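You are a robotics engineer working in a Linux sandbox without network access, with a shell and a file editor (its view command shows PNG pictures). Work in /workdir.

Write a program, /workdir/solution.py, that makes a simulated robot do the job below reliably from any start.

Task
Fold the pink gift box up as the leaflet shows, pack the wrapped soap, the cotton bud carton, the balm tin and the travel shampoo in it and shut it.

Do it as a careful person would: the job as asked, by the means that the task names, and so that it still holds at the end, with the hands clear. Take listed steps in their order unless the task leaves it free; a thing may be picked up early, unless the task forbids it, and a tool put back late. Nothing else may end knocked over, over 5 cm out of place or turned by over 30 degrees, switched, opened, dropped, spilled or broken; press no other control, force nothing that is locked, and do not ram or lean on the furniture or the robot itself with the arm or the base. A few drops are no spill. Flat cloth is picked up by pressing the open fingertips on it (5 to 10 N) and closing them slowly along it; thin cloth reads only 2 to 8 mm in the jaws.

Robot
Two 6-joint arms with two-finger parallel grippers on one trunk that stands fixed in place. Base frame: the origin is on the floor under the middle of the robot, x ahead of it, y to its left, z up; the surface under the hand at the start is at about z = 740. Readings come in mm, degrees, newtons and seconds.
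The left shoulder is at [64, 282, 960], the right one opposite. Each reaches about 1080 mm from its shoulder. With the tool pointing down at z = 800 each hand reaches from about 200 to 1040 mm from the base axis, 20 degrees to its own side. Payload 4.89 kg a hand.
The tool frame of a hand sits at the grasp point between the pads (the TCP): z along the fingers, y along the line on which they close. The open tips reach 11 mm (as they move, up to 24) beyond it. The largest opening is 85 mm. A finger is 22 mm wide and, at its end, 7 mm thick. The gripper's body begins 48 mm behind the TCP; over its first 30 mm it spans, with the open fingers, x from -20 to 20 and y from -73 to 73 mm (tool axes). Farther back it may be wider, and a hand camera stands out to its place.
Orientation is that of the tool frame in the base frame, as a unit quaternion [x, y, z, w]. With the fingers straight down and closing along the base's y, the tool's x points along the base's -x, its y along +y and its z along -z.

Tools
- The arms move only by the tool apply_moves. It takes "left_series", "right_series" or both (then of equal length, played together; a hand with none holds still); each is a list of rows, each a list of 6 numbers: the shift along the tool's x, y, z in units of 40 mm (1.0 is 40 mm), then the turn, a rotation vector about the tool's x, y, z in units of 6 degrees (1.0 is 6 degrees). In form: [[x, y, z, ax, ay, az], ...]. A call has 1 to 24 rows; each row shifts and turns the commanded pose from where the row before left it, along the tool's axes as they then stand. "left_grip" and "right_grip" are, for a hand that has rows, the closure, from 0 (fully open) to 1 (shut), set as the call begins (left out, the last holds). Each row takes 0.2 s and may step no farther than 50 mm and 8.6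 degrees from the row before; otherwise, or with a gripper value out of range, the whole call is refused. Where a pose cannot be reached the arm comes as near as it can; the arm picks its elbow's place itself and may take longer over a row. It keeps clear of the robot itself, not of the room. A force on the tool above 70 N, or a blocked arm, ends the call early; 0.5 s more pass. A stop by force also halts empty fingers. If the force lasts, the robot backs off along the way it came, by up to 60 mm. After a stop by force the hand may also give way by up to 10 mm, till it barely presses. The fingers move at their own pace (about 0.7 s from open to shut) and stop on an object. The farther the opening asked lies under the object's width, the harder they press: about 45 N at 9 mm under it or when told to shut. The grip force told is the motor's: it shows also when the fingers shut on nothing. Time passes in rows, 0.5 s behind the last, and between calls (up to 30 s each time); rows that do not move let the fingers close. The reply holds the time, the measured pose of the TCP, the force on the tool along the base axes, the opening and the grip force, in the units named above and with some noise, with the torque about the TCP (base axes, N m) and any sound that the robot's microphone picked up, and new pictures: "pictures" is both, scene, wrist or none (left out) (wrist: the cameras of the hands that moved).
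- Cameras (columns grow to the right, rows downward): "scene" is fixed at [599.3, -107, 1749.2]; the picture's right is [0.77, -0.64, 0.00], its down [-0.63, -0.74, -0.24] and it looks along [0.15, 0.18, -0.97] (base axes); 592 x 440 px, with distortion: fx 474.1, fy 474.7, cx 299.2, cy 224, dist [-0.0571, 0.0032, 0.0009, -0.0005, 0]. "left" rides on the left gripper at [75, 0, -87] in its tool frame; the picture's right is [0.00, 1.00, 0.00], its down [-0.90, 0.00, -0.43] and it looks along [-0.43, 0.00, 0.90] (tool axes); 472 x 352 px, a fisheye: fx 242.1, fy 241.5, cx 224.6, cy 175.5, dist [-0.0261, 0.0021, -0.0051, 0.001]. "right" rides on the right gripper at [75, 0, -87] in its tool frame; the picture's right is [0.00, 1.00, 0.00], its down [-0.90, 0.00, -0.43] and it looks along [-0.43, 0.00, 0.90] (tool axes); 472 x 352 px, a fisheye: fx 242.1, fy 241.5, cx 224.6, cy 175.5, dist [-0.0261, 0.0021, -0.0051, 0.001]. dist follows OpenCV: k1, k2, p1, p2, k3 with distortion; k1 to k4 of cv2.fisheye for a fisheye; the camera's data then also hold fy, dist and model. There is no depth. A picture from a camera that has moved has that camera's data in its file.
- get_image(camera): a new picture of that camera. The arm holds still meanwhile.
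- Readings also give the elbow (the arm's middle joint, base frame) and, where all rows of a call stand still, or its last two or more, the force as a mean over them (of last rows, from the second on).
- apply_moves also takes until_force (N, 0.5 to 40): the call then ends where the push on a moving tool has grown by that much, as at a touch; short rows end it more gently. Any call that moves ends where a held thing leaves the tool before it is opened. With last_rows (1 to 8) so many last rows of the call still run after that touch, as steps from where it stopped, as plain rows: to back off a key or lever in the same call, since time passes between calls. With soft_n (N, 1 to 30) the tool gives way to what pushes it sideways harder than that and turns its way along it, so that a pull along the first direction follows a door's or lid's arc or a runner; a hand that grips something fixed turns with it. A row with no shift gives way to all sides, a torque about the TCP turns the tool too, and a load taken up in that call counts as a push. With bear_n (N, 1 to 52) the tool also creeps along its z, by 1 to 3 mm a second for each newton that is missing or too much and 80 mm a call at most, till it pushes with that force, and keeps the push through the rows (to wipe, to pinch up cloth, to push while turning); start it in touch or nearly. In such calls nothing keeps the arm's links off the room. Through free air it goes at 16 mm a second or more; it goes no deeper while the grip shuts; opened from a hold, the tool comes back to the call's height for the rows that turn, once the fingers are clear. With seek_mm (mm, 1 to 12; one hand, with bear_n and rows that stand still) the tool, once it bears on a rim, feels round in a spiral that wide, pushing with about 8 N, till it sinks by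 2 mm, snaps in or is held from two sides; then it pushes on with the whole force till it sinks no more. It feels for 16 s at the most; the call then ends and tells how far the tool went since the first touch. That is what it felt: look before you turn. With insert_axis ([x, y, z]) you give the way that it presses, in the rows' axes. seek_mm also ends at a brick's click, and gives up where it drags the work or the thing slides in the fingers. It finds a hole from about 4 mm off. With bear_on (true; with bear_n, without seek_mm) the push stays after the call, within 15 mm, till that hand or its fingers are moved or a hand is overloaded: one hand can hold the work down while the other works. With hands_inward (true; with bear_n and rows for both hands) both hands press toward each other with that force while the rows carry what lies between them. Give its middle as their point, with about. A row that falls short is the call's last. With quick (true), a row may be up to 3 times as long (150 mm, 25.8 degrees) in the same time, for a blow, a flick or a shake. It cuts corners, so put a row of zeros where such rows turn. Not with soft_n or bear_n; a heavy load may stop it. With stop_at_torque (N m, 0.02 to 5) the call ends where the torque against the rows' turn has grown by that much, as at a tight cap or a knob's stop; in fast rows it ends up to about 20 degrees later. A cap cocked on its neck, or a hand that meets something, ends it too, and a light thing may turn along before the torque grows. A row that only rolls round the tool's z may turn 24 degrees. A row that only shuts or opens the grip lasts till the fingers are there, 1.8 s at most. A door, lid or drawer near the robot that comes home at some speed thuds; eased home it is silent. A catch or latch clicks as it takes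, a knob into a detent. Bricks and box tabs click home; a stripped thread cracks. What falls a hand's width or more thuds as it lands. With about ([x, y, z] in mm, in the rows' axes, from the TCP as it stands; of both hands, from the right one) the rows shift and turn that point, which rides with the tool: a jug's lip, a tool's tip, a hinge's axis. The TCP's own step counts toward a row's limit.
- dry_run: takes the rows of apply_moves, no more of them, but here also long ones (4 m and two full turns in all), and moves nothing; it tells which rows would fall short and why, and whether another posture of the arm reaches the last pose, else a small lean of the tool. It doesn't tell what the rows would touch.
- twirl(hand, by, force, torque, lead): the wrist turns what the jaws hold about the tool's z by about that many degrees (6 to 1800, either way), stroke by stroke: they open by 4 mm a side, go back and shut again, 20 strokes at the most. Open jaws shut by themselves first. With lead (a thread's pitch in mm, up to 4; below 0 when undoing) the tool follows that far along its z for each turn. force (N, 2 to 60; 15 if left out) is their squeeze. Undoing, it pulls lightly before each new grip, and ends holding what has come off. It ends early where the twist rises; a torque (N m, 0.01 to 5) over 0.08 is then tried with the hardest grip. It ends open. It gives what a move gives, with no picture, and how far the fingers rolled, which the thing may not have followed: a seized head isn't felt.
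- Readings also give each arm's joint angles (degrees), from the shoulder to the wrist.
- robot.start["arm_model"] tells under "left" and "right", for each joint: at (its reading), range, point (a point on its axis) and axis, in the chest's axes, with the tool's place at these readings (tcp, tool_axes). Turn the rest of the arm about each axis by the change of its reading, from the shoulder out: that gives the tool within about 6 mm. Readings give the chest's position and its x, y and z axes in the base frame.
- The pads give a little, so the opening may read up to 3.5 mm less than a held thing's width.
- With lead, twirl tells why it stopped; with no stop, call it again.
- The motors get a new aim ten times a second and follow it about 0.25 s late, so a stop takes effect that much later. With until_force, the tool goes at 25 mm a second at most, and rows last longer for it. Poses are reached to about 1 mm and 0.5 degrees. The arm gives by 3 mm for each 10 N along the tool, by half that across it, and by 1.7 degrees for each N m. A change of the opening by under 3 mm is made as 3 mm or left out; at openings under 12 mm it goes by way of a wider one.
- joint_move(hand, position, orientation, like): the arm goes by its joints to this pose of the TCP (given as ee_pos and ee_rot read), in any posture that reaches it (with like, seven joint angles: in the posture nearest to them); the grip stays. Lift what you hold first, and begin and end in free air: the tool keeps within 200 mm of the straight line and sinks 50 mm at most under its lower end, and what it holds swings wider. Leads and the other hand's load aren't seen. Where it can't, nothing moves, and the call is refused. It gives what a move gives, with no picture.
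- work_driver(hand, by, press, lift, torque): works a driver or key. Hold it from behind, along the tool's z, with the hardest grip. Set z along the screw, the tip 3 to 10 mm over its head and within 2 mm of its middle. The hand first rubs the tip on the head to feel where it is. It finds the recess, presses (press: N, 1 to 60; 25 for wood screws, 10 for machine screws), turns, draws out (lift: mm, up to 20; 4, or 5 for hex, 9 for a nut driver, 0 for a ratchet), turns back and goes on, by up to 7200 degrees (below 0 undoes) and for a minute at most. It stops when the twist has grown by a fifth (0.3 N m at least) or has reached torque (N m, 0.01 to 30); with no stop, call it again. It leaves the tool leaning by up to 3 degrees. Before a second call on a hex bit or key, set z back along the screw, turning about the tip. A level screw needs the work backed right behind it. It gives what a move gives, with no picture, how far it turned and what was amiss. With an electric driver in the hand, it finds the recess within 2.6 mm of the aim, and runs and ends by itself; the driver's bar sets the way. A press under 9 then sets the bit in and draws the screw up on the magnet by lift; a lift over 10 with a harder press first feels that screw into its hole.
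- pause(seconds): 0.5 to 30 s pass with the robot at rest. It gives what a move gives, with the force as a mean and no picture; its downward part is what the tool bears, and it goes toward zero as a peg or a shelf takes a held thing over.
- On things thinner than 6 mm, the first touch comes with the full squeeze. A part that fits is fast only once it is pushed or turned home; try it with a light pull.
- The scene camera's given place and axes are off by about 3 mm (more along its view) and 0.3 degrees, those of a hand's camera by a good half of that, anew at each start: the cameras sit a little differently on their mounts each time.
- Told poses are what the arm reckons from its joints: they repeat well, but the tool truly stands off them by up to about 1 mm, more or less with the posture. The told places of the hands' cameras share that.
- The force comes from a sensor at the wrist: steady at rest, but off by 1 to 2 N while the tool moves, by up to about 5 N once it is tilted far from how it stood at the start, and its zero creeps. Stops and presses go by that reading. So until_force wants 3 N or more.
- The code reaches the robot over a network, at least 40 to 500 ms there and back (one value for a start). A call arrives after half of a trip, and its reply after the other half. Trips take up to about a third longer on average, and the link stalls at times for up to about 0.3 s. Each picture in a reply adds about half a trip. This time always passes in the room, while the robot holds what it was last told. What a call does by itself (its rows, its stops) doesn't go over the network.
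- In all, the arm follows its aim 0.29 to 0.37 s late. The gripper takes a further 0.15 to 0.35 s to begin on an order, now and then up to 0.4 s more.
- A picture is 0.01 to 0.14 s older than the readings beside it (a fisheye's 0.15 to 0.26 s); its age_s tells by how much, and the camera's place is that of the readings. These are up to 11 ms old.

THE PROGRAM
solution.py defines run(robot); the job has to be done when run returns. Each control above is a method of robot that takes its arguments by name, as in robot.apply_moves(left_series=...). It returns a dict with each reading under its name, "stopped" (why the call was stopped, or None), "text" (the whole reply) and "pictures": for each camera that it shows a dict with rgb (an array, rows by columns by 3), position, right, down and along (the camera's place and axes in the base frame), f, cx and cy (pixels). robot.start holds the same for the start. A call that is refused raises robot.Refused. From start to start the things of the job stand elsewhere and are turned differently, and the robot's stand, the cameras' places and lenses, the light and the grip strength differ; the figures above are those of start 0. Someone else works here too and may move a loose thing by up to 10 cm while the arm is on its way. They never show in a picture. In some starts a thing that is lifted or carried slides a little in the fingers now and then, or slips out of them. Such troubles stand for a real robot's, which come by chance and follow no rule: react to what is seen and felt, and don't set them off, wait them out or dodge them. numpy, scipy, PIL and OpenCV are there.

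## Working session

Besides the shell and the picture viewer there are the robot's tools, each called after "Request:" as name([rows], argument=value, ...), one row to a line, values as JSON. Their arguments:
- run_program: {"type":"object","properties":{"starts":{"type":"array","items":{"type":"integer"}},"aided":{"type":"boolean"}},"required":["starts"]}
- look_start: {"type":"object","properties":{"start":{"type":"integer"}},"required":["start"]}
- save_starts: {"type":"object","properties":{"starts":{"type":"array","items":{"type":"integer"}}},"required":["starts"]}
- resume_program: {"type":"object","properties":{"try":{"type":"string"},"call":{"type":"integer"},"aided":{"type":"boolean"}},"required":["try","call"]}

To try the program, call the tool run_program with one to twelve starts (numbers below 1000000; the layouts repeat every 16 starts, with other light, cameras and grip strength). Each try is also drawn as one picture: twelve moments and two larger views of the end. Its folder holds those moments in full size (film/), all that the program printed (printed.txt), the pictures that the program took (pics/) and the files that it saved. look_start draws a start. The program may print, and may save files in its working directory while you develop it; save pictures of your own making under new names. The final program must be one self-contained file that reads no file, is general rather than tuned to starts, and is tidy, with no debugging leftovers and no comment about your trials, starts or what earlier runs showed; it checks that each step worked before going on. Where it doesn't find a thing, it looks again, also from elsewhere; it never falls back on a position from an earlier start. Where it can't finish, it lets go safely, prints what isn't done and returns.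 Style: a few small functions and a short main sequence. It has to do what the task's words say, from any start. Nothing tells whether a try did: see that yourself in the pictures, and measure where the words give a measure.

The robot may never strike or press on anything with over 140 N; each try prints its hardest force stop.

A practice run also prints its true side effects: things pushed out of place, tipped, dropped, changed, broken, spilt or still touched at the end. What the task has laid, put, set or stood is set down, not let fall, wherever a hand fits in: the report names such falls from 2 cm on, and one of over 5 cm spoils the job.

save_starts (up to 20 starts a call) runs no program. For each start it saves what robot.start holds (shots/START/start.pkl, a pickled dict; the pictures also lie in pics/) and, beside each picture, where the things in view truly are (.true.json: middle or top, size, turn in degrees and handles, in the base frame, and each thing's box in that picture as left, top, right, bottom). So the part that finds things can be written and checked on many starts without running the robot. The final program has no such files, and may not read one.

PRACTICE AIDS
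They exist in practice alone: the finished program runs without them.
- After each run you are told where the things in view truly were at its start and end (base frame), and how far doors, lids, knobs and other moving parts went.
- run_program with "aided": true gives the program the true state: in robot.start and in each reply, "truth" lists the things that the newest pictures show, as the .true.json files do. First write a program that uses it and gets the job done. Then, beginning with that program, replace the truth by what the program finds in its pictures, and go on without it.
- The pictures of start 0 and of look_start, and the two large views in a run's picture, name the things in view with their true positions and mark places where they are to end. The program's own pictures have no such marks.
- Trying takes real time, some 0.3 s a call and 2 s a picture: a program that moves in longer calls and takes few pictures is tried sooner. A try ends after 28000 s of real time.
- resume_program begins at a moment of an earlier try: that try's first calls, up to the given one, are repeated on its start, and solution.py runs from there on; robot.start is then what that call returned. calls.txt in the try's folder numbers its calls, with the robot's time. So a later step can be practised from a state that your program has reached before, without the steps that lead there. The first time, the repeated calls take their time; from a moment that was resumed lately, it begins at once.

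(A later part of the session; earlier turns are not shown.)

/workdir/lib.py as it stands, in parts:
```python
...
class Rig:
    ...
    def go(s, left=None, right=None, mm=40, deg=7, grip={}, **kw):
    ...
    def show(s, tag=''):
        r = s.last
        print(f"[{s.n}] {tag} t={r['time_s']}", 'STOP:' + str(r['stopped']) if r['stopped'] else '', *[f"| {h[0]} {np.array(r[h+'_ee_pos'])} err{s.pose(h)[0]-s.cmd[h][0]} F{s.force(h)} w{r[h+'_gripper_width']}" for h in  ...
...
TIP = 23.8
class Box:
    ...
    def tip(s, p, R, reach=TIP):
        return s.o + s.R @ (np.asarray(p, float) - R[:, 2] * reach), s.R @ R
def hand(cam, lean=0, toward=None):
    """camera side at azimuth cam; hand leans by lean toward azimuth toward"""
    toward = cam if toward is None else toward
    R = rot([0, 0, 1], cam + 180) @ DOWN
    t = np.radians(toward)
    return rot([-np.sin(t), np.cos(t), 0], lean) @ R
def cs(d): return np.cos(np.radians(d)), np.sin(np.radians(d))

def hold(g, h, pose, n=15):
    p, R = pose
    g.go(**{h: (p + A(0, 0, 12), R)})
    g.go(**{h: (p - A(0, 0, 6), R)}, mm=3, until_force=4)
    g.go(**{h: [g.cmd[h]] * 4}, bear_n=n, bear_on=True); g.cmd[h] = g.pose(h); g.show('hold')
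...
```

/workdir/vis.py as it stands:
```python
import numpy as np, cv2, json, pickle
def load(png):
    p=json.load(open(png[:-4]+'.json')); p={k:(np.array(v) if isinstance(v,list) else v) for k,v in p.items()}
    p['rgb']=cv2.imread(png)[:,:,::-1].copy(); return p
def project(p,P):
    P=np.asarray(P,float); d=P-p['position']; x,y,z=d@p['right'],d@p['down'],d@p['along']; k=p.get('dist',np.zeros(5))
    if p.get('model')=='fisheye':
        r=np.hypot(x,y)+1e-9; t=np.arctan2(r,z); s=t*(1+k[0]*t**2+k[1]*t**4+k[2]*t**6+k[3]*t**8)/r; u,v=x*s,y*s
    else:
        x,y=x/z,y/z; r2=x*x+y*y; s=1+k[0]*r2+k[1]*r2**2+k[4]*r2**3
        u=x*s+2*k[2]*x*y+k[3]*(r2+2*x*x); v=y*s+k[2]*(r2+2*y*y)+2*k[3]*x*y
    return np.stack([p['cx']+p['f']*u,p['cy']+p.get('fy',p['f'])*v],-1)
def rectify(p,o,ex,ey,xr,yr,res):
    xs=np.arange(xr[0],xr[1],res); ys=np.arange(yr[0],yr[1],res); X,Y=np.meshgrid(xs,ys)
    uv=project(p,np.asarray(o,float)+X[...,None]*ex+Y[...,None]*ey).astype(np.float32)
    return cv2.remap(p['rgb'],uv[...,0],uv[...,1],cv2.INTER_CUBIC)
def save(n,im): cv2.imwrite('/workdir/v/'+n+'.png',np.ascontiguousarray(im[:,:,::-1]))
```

View /workdir/v/a.png

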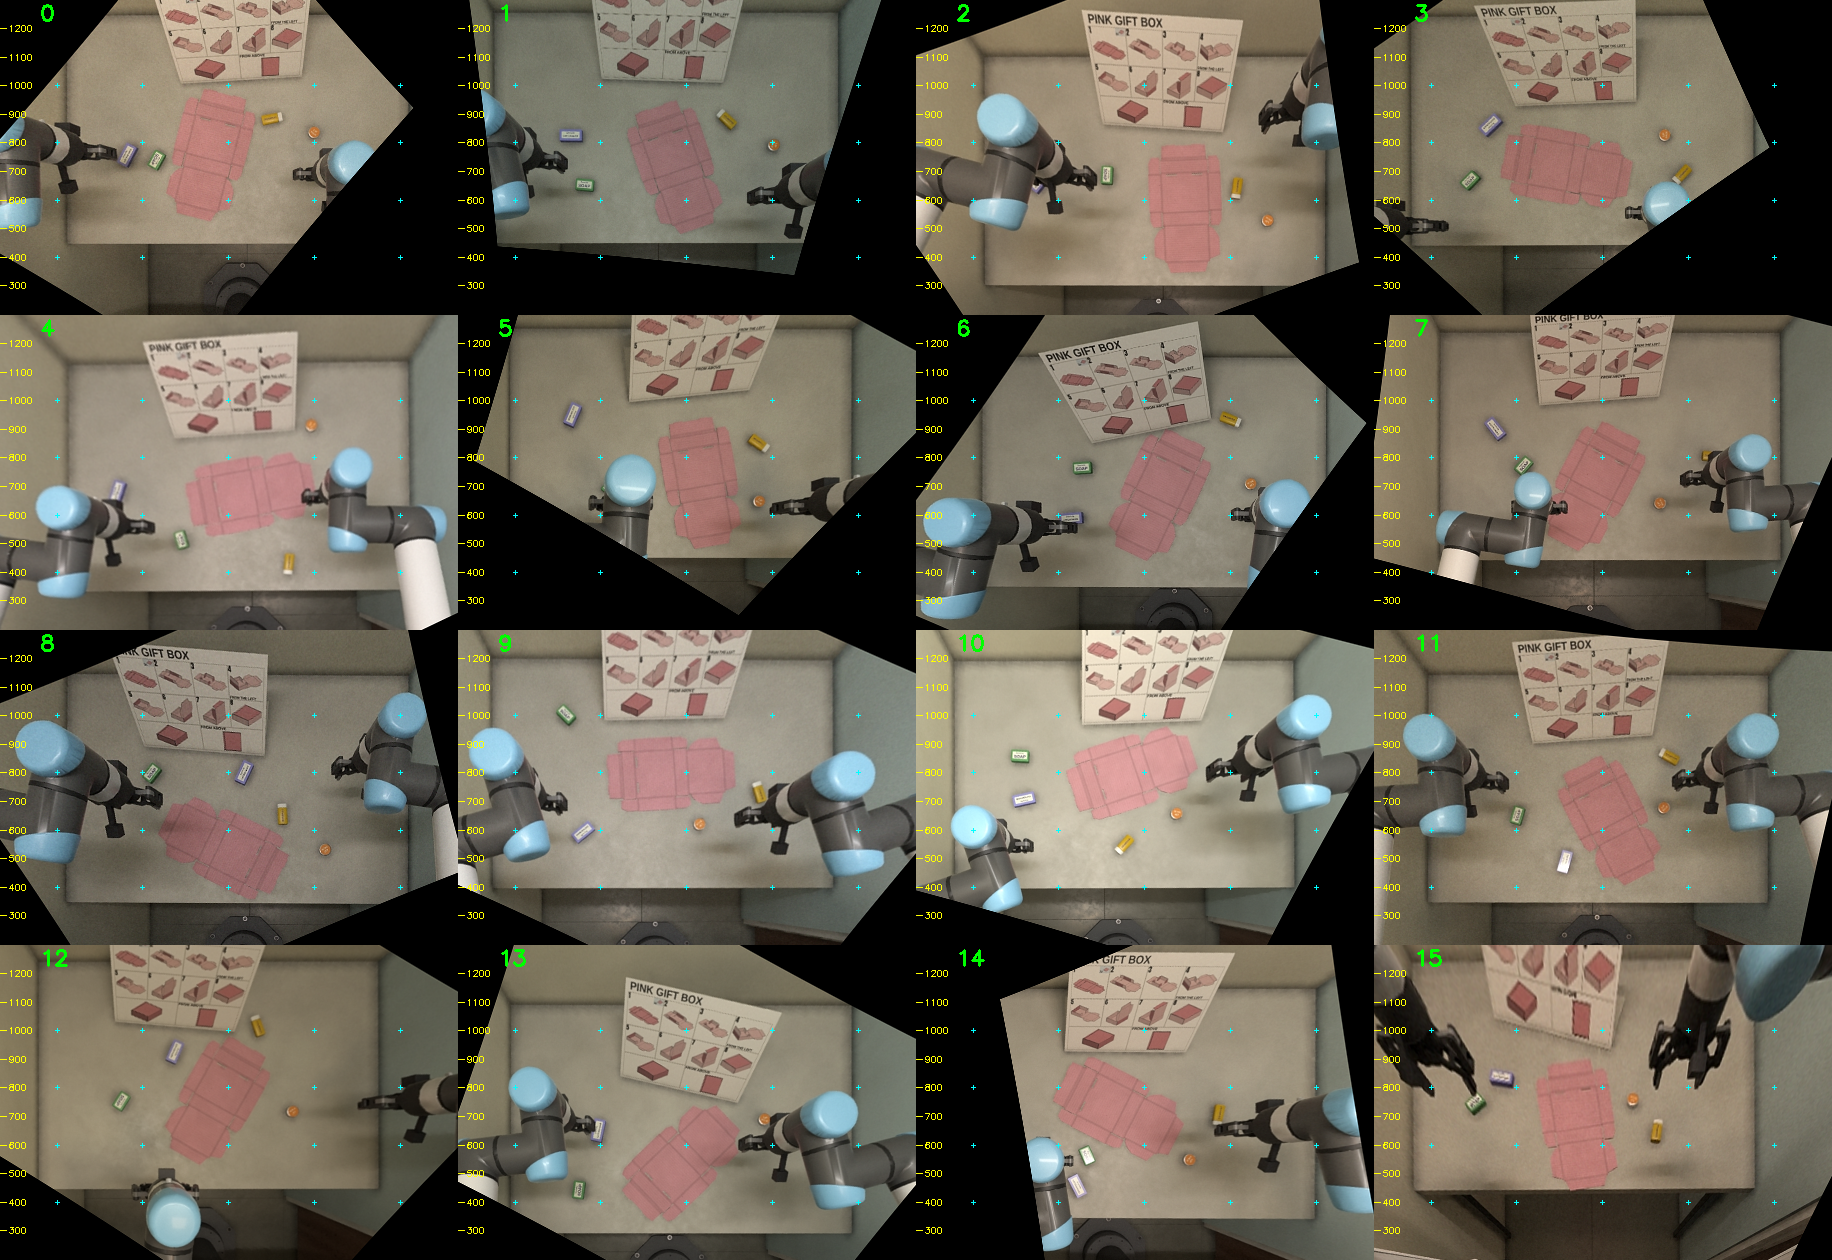

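```bash
cd /workdir
for b in osmesa egl; do MUJOCO_GL=$b python3 -c "
import mujoco
m=mujoco.MjModel.from_xml_string('<mujoco><worldbody><geom size=\"1\"/></worldbody></mujoco>');d=mujoco.MjData(m)
r=mujoco.Renderer(m,100,100);r.update_scene(d);print('$b',r.render().shape)" 2>&1 | tail -1; done
python3 -c "
from vis import *
d='runs/003_start0/'
p=pickle.load(open(d+'grip5.pkl','rb')); q=pickle.load(open(d+'grip3.pkl','rb')); r=pickle.load(open(d+'grip2.pkl','rb'))
ims=[]
for pic,yy in ((p,88),(q,88),(r,99.3)):
    im=rectify(pic,[620.3,yy,880.3],np.array([1.,0,0]),np.array([0,0,-1.]),(-100,100),(-130,35),.33)
    im=(255*(im/255)**.55).astype(np.uint8)
    for a in range(-100,100,10):
        for b in range(-130,35,10): cv2.circle(im,(int((a+100)/.33),int((b+130)/.33)),2 if a==0 or b==0 else 1,(255,0,0),-1)
    ims.append(im)
save('a',np.hstack(ims))
"
```

```text
AttributeError: 'NoneType' object has no attribute 'glGetError'
AttributeError: 'NoneType' object has no attribute 'eglQueryString'
```

View /workdir/v/a.png

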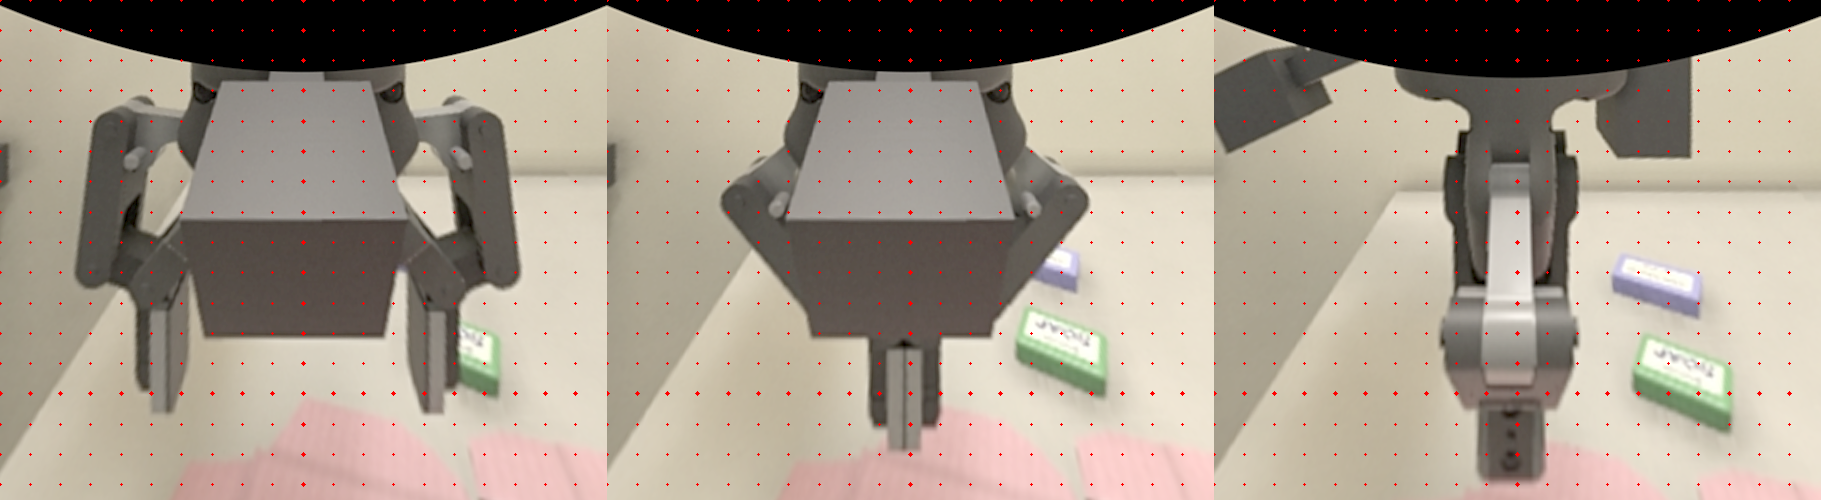

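```bash
cd /workdir && cat > sim.py <<'EOF'
"""rough replica of box + grippers, my own estimates"""
import numpy as np, mujoco, cv2, pickle, copy
from scipy.spatial import ConvexHull
from scipy.spatial.transform import Rotation as Rot
START = pickle.load(open('/workdir/shots/0/start.pkl', 'rb'))
T = 1.45
def rect(x0, x1, y0, y1): return [(x0, y0), (x1, y0), (x1, y1), (x0, y1)]
def mir(P): return [(-x, y) for x, y in P]
BE = [(84, 66), (124.5, 66), (124.5, 98), (113.5, 118.5), (84, 118.5)]
FE = [(84, -66), (124.5, -66), (124.5, -103), (113.5, -123.5), (84, -123.5)]
WG = [(77, 120), (88, 124), (100, 137), (113.3, 161), (113.3, 221), (77, 235)]
PANELS = {  # parent, pivot, axis, outline, crease length
 'base': (None, (0, 0), None, rect(-81, 81, -69, 69), 0),
 'R': ('base', (81.5, 0), (0, -1, 0), rect(81.5, 126.5, -66, 66), 131), 'L': ('base', (-81.5, 0), (0, 1, 0), rect(-126.5, -81.5, -66, 66), 131),
 'Rbe': ('R', (104, 66), (1, 0, 0), BE, 41), 'Lbe': ('L', (-104, 66), (1, 0, 0), mir(BE), 41),
 'Rfe': ('R', (104, -66), (-1, 0, 0), FE, 41), 'Lfe': ('L', (-104, -66), (-1, 0, 0), mir(FE), 41),
 'front': ('base', (0, -69.2), (-1, 0, 0), rect(-81.5, 81.5, -114.2, -69.2), 163), 'top': ('front', (0, -114.2), (-1, 0, 0), rect(-78, 78, -121.1, -114.2), 156),
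 'inner': ('top', (0, -121.1), (-1, 0, 0), rect(-78, 78, -163.8, -121.1), 156),
 'back': ('base', (0, 69.1), (1, 0, 0), rect(-81.5, 81.5, 69.1, 114.1), 163), 'lid': ('back', (0, 114.1), (1, 0, 0), rect(-77, 77, 114.1, 242.1), 154),
 'Rw': ('lid', (77, 178), (0, -1, 0), WG, 115), 'Lw': ('lid', (-77, 178), (0, 1, 0), mir(WG), 115),
 'flap': ('lid', (0, 242.1), (1, 0, 0), [(71.5, 242.1), (60, 279), (-60, 279), (-71.5, 242.1)], 143)}
ITEMS = {'soap': ((62, 40, 19), .045, '.2 .7 .3'), 'carton': ((76, 38, 18), .012, '.5 .4 .9'), 'tin': ((41, 41, 18), .02, '1 .5 .1'), 'shampoo': ((70, 34, 19), .035, '.9 .8 .1')}
S = lambda v: ' '.join('%.6f' % (x / 1000) for x in np.ravel(v))
def build(x, y, yaw, x0, items, mu):
    meshes = []
    def mesh(V):
        meshes.append(f'<mesh name="m{len(meshes)}" vertex="{S(V)}"/>'); return f'type="mesh" mesh="m{len(meshes)-1}"'
    def panel(n):
        par, piv, ax, P, L = PANELS[n]
        V = [(a, b, z) for a, b in P for z in (-T, T)]
        j = '<freejoint name="base"/>' if par is None else f'<joint name="{n}" pos="{S((*piv,0))}" axis="{ax[0]} {ax[1]} {ax[2]}" armature="2e-5" damping="{L/131*.004}" frictionloss="{L/131*.014}" range="-90 178" solreffriction=".004 1" solimpfriction=".99 .999 .001"/>'
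        pos = f'pos="{S((x,y,740+T))}" euler="0 0 {yaw}"' if par is None else ''
        col = {'base': '.9 .55 .6', 'inner': '.8 .4 .7', 'flap': '.9 .7 .4'}.get(n, '.7 .6 .95' if n.endswith('e') else '.6 .85 .7' if n.endswith('w') else '1 .6 .65')
        return f'<body name="{n}" {pos}>{j}<geom name="{n}" {mesh(V)} density="150" friction="{mu}" rgba="{col} 1"/>' + ''.join(panel(c) for c in PANELS if PANELS[c][0] == n) + '</body>'
    def prism(P, w, s): return mesh([(a, s * b, c) for b, c in P for a in (-w, w)])
    def gripper(h):
        G = f'contype="{2 if h=="left" else 4}" conaffinity="{5 if h=="left" else 3}" mass=".02" rgba=".35 .35 .38 1"'
        o = f'<body name="{h}" pos="0 {.3 if h=="left" else -.3} 1.2" gravcomp="1"><freejoint name="{h}"/><inertial pos="0 0 0" mass="3" diaginertia=".03 .03 .03"/>'
        cyl = lambda r, a, b: mesh([(r * np.cos(t), r * np.sin(t), z) for t in np.arange(12) * np.pi / 6 for z in (a, b)])
        o += f'<geom name="{h}_body" {cyl(40,-200,-100)} {G}/><geom name="{h}_palm" {mesh([(a*p,b*q,z) for a in (-1,1) for b in (-1,1) for p,q,z in ((30,36,-100),(18,42,-84),(16,20,-63),(18,38,-72))])} {G}/>'
        o += f'<geom name="{h}_cam" type="box" size="{S((17,21,15))}" pos="{S((81,0,-100))}" euler="0 -25.5 0" {G}/><geom name="{h}_plug" type="box" size="{S((17,18,17))}" pos="{S((-49,0,-95))}" {G}/>'
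        for s, f in ((1, 'p'), (-1, 'n')):
            J = f'axis="{s} 0 0" armature=".002" damping=".1"'
            o += f'<body pos="{S((0,s*30.6,-83.6))}" gravcomp="1"><joint name="{h}{f}o" {J}/><geom name="{h}{f}_driver" {prism([(0,-6),(0,6),(33,3),(33,-10)],6,s)} {G}/><geom name="{h}{f}_coupler" {prism([(26,-8),(36,-8),(43,45),(39,49),(33,47)],13.5,s)} {G}/></body>'
            o += f'<body pos="{S((0,s*13.2,-77.6))}" gravcomp="1"><joint name="{h}{f}s" {J}/><geom name="{h}{f}_link" {prism([(-4,4),(4,-4),(42,41),(40,48),(33,48)],19.5,s)} {G}/>'
            o += f'<body pos="{S((0,s*37,44))}" gravcomp="1"><joint name="{h}{f}f" {J}/>'
            o += f'<geom name="{h}{f}_foll" {prism([(-4,-5),(21,-11),(22,-3),(6,8),(-4,7)],13.5,s)} {G}/><geom name="{h}{f}_back" {prism([(0,6),(6,6),(5,35),(1,39),(0,39)],8,s)} {G}/>'
            o += f'<geom name="{h}{f}_pad" type="box" size="{S((11,4,18.75))}" pos="{S((0,s*-3.5,25.8))}" {G.replace(".35 .35 .38",".6 .6 .6")} friction=".7" priority="1"/></body></body>'
        return o + '</body>'
    world = panel('base') + gripper('left') + gripper('right')
    for n, (px, py, a) in items.items():
        sz, m, c = ITEMS[n]
        g = mesh([(20.5 * np.cos(t), 20.5 * np.sin(t), z) for t in np.arange(16) * np.pi / 8 for z in (-9, 9)]) if n == 'tin' else f'type="box" size="{S(np.array(sz)/2)}"'
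        world += f'<body name="{n}" pos="{S((px,py,740+sz[2]/2))}" euler="0 0 {a}"><freejoint name="{n}"/><geom name="{n}" {g} mass="{m}" friction=".5" rgba="{c} 1"/></body>'
    eq = ''.join(f'<joint joint1="{h}{a}" joint2="{h}ps" polycoef="0 {k} 0 0 0" solref=".004 1" solimp=".98 .995 .001"/>' for h in ('left', 'right') for a, k in (('po', 1), ('pf', -1), ('no', 1), ('ns', 1), ('nf', -1)))
    act = ''.join(f'<position joint="{h}ps" kp="60" kv="1" forcerange="-5 5"/>' for h in ('left', 'right'))
    return f'''<mujoco><option timestep=".002" cone="elliptic" impratio="10" integrator="implicitfast" noslip_iterations="2"/>
<default><geom solref=".004 1" solimp=".98 .999 .0005" friction="{mu}"/></default><asset>{''.join(meshes)}</asset>
<worldbody><geom name="table" type="box" size=".4 .6 .02" pos="{S((x0+400,0,720))}" rgba=".8 .78 .7 1"/>{world}</worldbody>
<equality>{eq}<connect name="latch" body1="inner" body2="base" anchor="0 -.163 0" active="false" solref=".01 1"/></equality><actuator>{act}</actuator></mujoco>'''

class Arm:
    def __init__(s, h):
        m = START['arm_model'][h]; s.at = np.array(m['at']); s.q = s.at.copy(); s.rng = np.array(m['range'])
        s.P = np.array(m['point']) + [0, 0, 960]; s.ax = np.array(m['axis']); s.tcp = np.array(m['tcp']) + [0, 0, 960]; s.R = np.array(m['tool_axes']).T
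    def fk(s, q):
        R = np.eye(3); t = np.zeros(3); P = []; A = []; F = []
        for i in range(7):
            p = R @ s.P[i] + t; a = R @ s.ax[i]; P.append(p); A.append(a)
            if i != 2:
                Q = cv2.Rodrigues(a * np.radians(q[i] - s.at[i]))[0]; R = Q @ R; t = Q @ (t - p) + p
        return R @ s.tcp + t, R @ s.R, np.array(P), np.array(A)
    def ik(s, p, R):
        for _ in range(30):
            t, Q, P, A = s.fk(s.q); e = np.r_[p - t, 200 * cv2.Rodrigues(R @ Q.T)[0].ravel()]
            if np.abs(e).max() < .2: break
            J = np.vstack([np.cross(A, t - P).T, 200 * A.T]); dq = np.degrees(J.T @ np.linalg.solve(J @ J.T + 25 * np.eye(6), e))
            s.q = np.clip(s.q + dq * min(1, 15 / np.abs(dq).max()), s.rng[:, 0], s.rng[:, 1])
        z = Q[:, 2]; w3 = t - 242 * z; a = A[4] * np.sign(A[4] @ (P[5] - P[4]))
        s.caps = [(P[1], P[3] + (P[1] - P[0]), 58), (P[3], P[4], 42), (P[4] - 45 * a, P[5], 44), (P[5] - 50 * (w3 - P[5]) / 100, w3, 44), (w3 - 50 * z, t - 110 * z, 44), (t - 100 * z + 75 * Q[:, 0], t - 100 * z + 85 * Q[:, 0], 26), (t - 65 * z - 55 * Q[:, 1], t - 65 * z + 55 * Q[:, 1], 20)]
        return np.linalg.norm(e)
def gap(c1, c2):
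    u = np.linspace(0, 1, 9)[:, None]; f = lambda c: (np.concatenate([a + u * (b - a) for a, b, r in c]), np.repeat([r for a, b, r in c], 9))
    (P, r), (Q, t) = f(c1), f(c2)
    return (np.linalg.norm(P[:, None] - Q[None], axis=2) - r[:, None] - t[None]).min()
class Refused(Exception): pass
class Robot:
    Refused = Refused
    def __init__(s, x=600, y=0, yaw=90, x0=400, items={}, rho=.46, stiff=1, mu=.45, bias=0, seed=0):
        s.m = mujoco.MjModel.from_xml_string(build(x, y, yaw, x0, items, mu)); s.d = mujoco.MjData(s.m); s.rho = rho; s.stiff = stiff; s.x0 = x0
        s.J = [n for n in PANELS if n != 'base']; s.jid = np.array([s.m.joint(n).id for n in s.J]); s.qa = s.m.jnt_qposadr[s.jid]
        s.L = np.array([PANELS[n][4] for n in s.J]) / 131; s.top = np.zeros(len(s.J)); s.H = ('left', 'right')
        rng = np.random.default_rng(seed); s.bias = {h: rng.uniform(-1, 1, 3) * bias for h in s.H}
        s.cmd = {h: (np.array(START[h + '_ee_pos']), Rot.from_quat(START[h + '_ee_rot']).as_matrix()) for h in s.H}
        s.aim = dict(s.cmd); s.grip = np.zeros(2); s.w = np.zeros(2); s.F = {h: np.zeros(3) for h in s.H}; s.arms = {h: Arm(h) for h in s.H}; s.bearing = set()
        for h in s.H: s.d.joint(h).qpos[:] = [*s.cmd[h][0] / 1000, *Rot.from_matrix(s.cmd[h][1]).as_quat(scalar_first=True)]
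        s.notes = []; s.frames = []; s.film = None; s.touch = {}; s.worst = {}; mujoco.mj_forward(s.m, s.d); s.step(.1); s.start = s.read()
    def angles(s): return dict(zip(s.J, np.degrees(s.d.qpos[s.qa])))
    def step(s, dt, to=None):
        m, d = s.m, s.d; n = max(1, round(dt / .01)); fr = dict(s.aim); to = to or {}
        rv = {h: cv2.Rodrigues(fr[h][1].T @ to[h][1])[0] for h in to}; bid = [m.body(h).id for h in s.H]; va = [m.joint(h).dofadr[0] for h in s.H]
        for k in range(1, n + 1):
            s.top = np.maximum(s.top, np.degrees(d.qpos[s.qa])); t = np.maximum(s.top, 1)
            M = np.interp(t, [0, 12, 40, 80, 180], [0, .21, .21, .105, .11]) * s.L * s.stiff; rest = np.minimum(np.maximum(t - 12, 0), s.rho * t)
            m.jnt_stiffness[s.jid] = M / np.radians(t - rest); m.qpos_spring[s.qa] = np.radians(rest)
            s.w += np.clip(s.grip - s.w, -.014, .014); w = 85.4 * (1 - s.w) - 9 * (s.w > .999)
            d.ctrl[:] = np.arccos((37 - (85.4 - w) / 2) / 57.5) - np.arccos(37 / 57.5)
            for h in to: s.aim[h] = (fr[h][0] + (to[h][0] - fr[h][0]) * k / n, fr[h][1] @ cv2.Rodrigues(rv[h] * k / n)[0])
            for h, b, v in zip(s.H, bid, va):
                R = d.xmat[b].reshape(3, 3); e = R.T @ (s.aim[h][0] + s.bias[h] - d.xpos[b] * 1000)
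                f = R @ (e * [4, 4, 2.6]); vel = (to[h][0] - fr[h][0]) / (n * 10) if h in to else 0
                om = R @ rv[h].ravel() / (n * .01) if h in to else 0
                m.dof_damping[v:v + 3] = 220; m.dof_damping[v + 3:v + 6] = 2
                d.xfrc_applied[b, :3] = f + 220 * vel; d.xfrc_applied[b, 3:] = 34 * cv2.Rodrigues(s.aim[h][1] @ R.T)[0].ravel() + 2 * om
            mujoco.mj_step(m, d, 5)
            for h, b, v in zip(s.H, bid, va): s.F[h] = d.qfrc_constraint[v:v + 3].copy()
            if not d.eq_active[-1] and np.linalg.norm(s.local('inner', (0, -163, 0)) - [0, -62.3, 3]) < 2.6:
                d.eq_active[-1] = 1; m.eq_data[-1, 3:6] = [0, -.0623, .0031]; s.notes.append('sound: click')
        f6 = np.zeros(6)
        for i, c in enumerate(d.contact):
            a, b = sorted((m.geom(c.geom1).name, m.geom(c.geom2).name), key=lambda n: '_' not in n)
            if '_' in a:
                mujoco.mj_contactForce(m, d, i, f6)
                if f6[0] > .15: s.touch[a[0] + a[a.index('_'):], b] = max(s.touch.get((a[0] + a[a.index('_'):], b), 0), f6[0])
        if s.film and d.time >= s.film[0]: s.film[0] = d.time + s.film[1]; s.snap()
    def local(s, n, p):
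        b, o = s.d.body(n), s.d.body('base'); return o.xmat.reshape(3, 3).T @ (b.xmat.reshape(3, 3) @ p + (b.xpos - o.xpos) * 1000)
    def pose(s, h):
        b = s.d.body(h); return b.xpos * 1000 - s.bias[h], b.xmat.reshape(3, 3).copy()
    def read(s, stopped=None):
        r = {'stopped': stopped, 'time_s': round(s.d.time, 1), 'pictures': {}, 'text': '\n'.join(s.notes + [stopped or ''])}; s.notes = []
        for h in s.H:
            p, R = s.pose(h); q = s.d.joint(h + 'ps').qpos[0] + np.arccos(37 / 57.5)
            r.update({h + '_ee_pos': p.round(1), h + '_ee_rot': Rot.from_matrix(R).as_quat(), h + '_contact_force': s.F[h].round(1), h + '_gripper_width': round(85.4 - 2 * (37 - 57.5 * np.cos(q)), 1), h + '_joint angles': s.arms[h].q.copy()})
        return r
    def apply_moves(s, until_force=None, bear_n=None, bear_on=False, pictures=None, **kw):
        rows = {h: np.array(kw[h + '_series']) for h in s.H if h + '_series' in kw}
        for i, h in enumerate(s.H):
            if h in rows:
                r = rows[h]; assert len(r) <= 24 and np.linalg.norm(r[:, :3], axis=1).max() <= 1.25 and np.linalg.norm(r[:, 3:], axis=1).max() <= 8.6 / 6
                s.grip[i] = kw.get(h + '_grip', s.grip[i])
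                if h in s.bearing and (r.any() or h + '_grip' in kw): s.bearing.discard(h); s.cmd[h] = s.pose(h)
            elif h not in s.bearing and np.linalg.norm(s.F[h]) > 4: s.cmd[h] = s.aim[h] = s.pose(h)
        F0 = dict(s.F)
        for k in range(len(next(iter(rows.values())))):
            to = {h: (s.cmd[h][0] + s.cmd[h][1] @ r[k, :3] * 40, s.cmd[h][1] @ Rot.from_rotvec(r[k, 3:] * 6, degrees=True).as_matrix()) for h, r in rows.items()}
            for h in s.H:
                if s.arms[h].ik(*to.get(h, s.cmd[h])) > 2: s.worst['SHORT ' + h] = s.arms[h].q.round()
                for a, b, r in s.arms[h].caps[1:5]:
                    for p in (a, b):
                        s.worst['x'] = min(s.worst.get('x', 999), round(p[0] - r))
                        s.worst['z'] = min(s.worst.get('z', 999), round(p[2] - r - 740))
                s.worst['q6'] = min(s.worst.get('q6', 999), round(min(abs(s.arms[h].q[5]), 180 - abs(s.arms[h].q[5]))))
            s.worst['gap'] = min(s.worst.get('gap', 999), round(gap(s.arms['left'].caps, s.arms['right'].caps)))
            if until_force:
                fr = dict(s.cmd); n = int(max(np.linalg.norm(to[h][0] - fr[h][0]) for h in to) / .25) + 1
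                for j in range(1, n + 1):
                    s.cmd.update({h: (fr[h][0] + (to[h][0] - fr[h][0]) * j / n, to[h][1]) for h in to}); s.step(.02, {h: s.cmd[h] for h in to})
                    if any(np.linalg.norm(s.F[h] - F0[h]) > until_force for h in to):
                        for h in to: s.cmd[h] = s.aim[h] = s.pose(h)
                        s.step(.3); return s.read('the force on the tool changed')
            else:
                s.cmd.update(to); s.step(.2, to)
            if bear_n:
                for h in rows:
                    z = s.cmd[h][1][:, 2]; s.cmd[h] = (s.cmd[h][0] + z * (bear_n + s.F[h] @ z) * .25, s.cmd[h][1])
                    if bear_on: s.bearing.add(h)
        s.step(.3, {h: s.cmd[h] for h in rows}); return s.read()
    def pause(s, seconds): s.step(min(seconds, 1.5)); return s.read()
    def report(s):
        o = s.d.body('base'); R = o.xmat.reshape(3, 3)
        t = f"t={s.d.time:.0f} box {(o.xpos*1000).round(1)} yaw {np.degrees(np.arctan2(R[1,0],R[0,0])):.1f} tilt {np.degrees(np.arccos(min(1,R[2,2]))):.0f} " + ' '.join(f'{n}={a:.0f}/{t:.0f}' for (n, a), t in zip(s.angles().items(), s.top) if t > 3)
        t += '\n      ' + ' '.join(f'{a}>{b}:{f:.0f}' for (a, b), f in s.touch.items()) + ' ' + str(s.worst); s.touch = {}; s.worst = {}; return t
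    def snap(s, view=None):
        s.frames.append(np.hstack([s.render(*v) for v in view or s.view]))
    view = [(-60, 30)]
    def render(s, az, el, centre=(0, 20, 60), span=420, size=300):
        m, d = s.m, s.d; o = d.body('base'); yaw = Rot.from_euler('z', 90, degrees=True).as_matrix(); c0 = getattr(s, 'c0', o.xpos * [1000, 1000, 0] + [0, 0, 740])
        a, e = np.radians([az, el]); back = np.array([np.cos(a) * np.cos(e), np.sin(a) * np.cos(e), np.sin(e)]); rt = np.array([-np.sin(a), np.cos(a), 0]); V = np.array([rt, -np.cross(back, rt), back])
        im = np.full((size, size, 3), 235, np.uint8); Z = np.full((size, size), -1e9)
        if not hasattr(s, 'faces'):
            s.faces = []
            for g in range(m.ngeom):
                P = m.mesh_vert[m.mesh_vertadr[m.geom_dataid[g]]:][:m.mesh_vertnum[m.geom_dataid[g]]].astype(float) if m.geom_type[g] == 7 else np.array([(i, j, k) for i in (-1, 1) for j in (-1, 1) for k in (-1, 1)]) * m.geom_size[g]
                H = ConvexHull(P * 1000); E = []
                for q in H.equations:
                    if not any(np.abs(q - w).max() < .01 for w in E): E.append(q)
                s.faces.append((P * 1000, [(q[:3], np.where(np.abs(P * 1000 @ q[:3] + q[3]) < .02)[0]) for q in E]))
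        for g, (P, fs) in enumerate(s.faces):
            R = V @ yaw.T @ d.geom_xmat[g].reshape(3, 3); Q = (P @ R.T + V @ (yaw.T @ (d.geom_xpos[g] * 1000 - c0) - centre)) * size / span + [size / 2, size / 2, 0]
            for nrm, idx in fs:
                n = R @ nrm
                if n[2] < .01 or len(idx) < 3: continue
                q = Q[idx]; lo = np.clip(q[:, :2].min(0).astype(int) - 1, 0, size); hi = np.clip(q[:, :2].max(0).astype(int) + 2, 0, size)
                if (hi <= lo).any(): continue
                mask = np.zeros((hi - lo)[::-1], np.uint8); hull = cv2.convexHull(((q[:, :2] - lo) * 8).astype(np.int32)); cv2.fillConvexPoly(mask, hull, 1, 8, 3); cv2.polylines(mask, [hull], True, 2, 1, 8, 3)
                yy, xx = np.mgrid[lo[1]:hi[1], lo[0]:hi[0]]; z = np.clip(q[0, 2] - (n[0] * (xx - q[0, 0]) + n[1] * (yy - q[0, 1])) / n[2], q[:, 2].min(), q[:, 2].max())
                sl = np.s_[lo[1]:hi[1], lo[0]:hi[0]]; ok = (mask > 0) & (z > Z[sl]); Z[sl][ok] = z[ok]
                im[sl][ok] = (m.geom_rgba[g, 2::-1] * 255 * (.72 + .28 * n @ [.3, -.6, .74]))[None] * np.where(mask[ok] == 2, .55, 1)[:, None]
        cv2.putText(im, f'{d.time:.1f}', (3, 12), 0, .4, (0, 0, 0)); return im
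    def sheet(s, name='a', cols=5, n=None):
        F = s.frames if not n or len(s.frames) <= n else [s.frames[int(i)] for i in np.linspace(0, len(s.frames) - 1, n)]
        F = F + [F[0] * 0] * (-len(F) % cols); cv2.imwrite(f'/workdir/v/{name}.png', np.vstack([np.hstack(F[i:i + cols]) for i in range(0, len(F), cols)])); s.frames = []
    def save(s, n): pickle.dump(s, open(f'/workdir/st_{n}.pkl', 'wb'))
def load(n):
    s = pickle.load(open(f'/workdir/st_{n}.pkl', 'rb')); s.start = s.read(); s.frames = []; return s
EOF
cat > t1.py <<'EOF'
import sim, time
exec(open('lib.py').read())
log=print
r=sim.Robot(); g=Rig(r); B=Box(600,0,90); t=time.time()
H = hand(180, 15); P = hand(0, 0)
g.go(right=B.tip([-50, 0, 120], H), left=B.tip([145, 0, 120], P), grip={'left': 1, 'right': 0}); r.snap([(-60,30),(0,5)])
g.go(right=g.cmd['right'], grip={'right':1})
g.go(left=B.tip([145, 0, 12], P)); hold(g, 'right', B.tip([-50, 0, 3], H), 20)
g.go(left=B.tip([145, 0, -5], P), mm=3, until_force=4); g.show('table')
z0 = g.cmd['left'][0][2] - 740 - TIP; x0=137.5; print(z0)
def at(a, push, r=45):
    c, s = cs(a); return B.tip([x0 - 45 - push + r * c, 0, z0 + r * s], P)
g.go(left=[at(0, -1), at(0, 4), at(5, 4), at(10, 4)], mm=1.5); g.show('up', 'left'); print(r.report())
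g.go(left=[at(5, 4), at(3, 3), at(3, -3)], mm=1.5); print(r.report())
g.go(left=[at(-.5, -3), at(-.5, 4), at(5, 4), at(10, 4),at(20,4),at(30,4),at(45,4)], mm=1.5); g.show('up', 'left'); print(r.report())
r.snap([(-60,30),(-90,5)]); r.sheet(cols=2); print(time.time()-t)
EOF
python3 t1.py
```

```text
[6] hold | l e[0. 0. 0.] F[0. 0. 0.] | r e[0. 0. 0.] F[ 0.  -3.8 17.9] 
[7] table | l e[0. 0. 0.] F[0. 0. 0.] | r e[0.  0.2 0. ] F[ 0.1 -3.  17.8] TOUCH
-0.3000000000000007
[8] up | l e[ 0.   3.5 -0.6] F[ 0.3 13.9 -1.6] 
t=12 box [599.8  -0.7 742.2] yaw 90.0 tilt 1 R=7/7
      r_pad>base:5 l_pad>table:1 l_pad>R:7 {'x': 154, 'z': 84, 'q6': 76, 'gap': 128}
t=14 box [599.8  -0.3 741.5] yaw 90.0 tilt 0 R=0/7
      r_pad>base:4 l_pad>R:7 {'x': 249, 'z': 84, 'q6': 76, 'gap': 128}
[11] up | l e[0.  2.5 1.7] F[ 0.1  5.6 -1. ] 
t=22 box [599.8  -1.1 741.5] yaw 90.1 tilt 0 R=47/47
      r_pad>base:5 l_pad>table:0 l_pad>R:9 {'x': 236, 'z': 84, 'q6': 76, 'gap': 119}
3.0889036655426025
```

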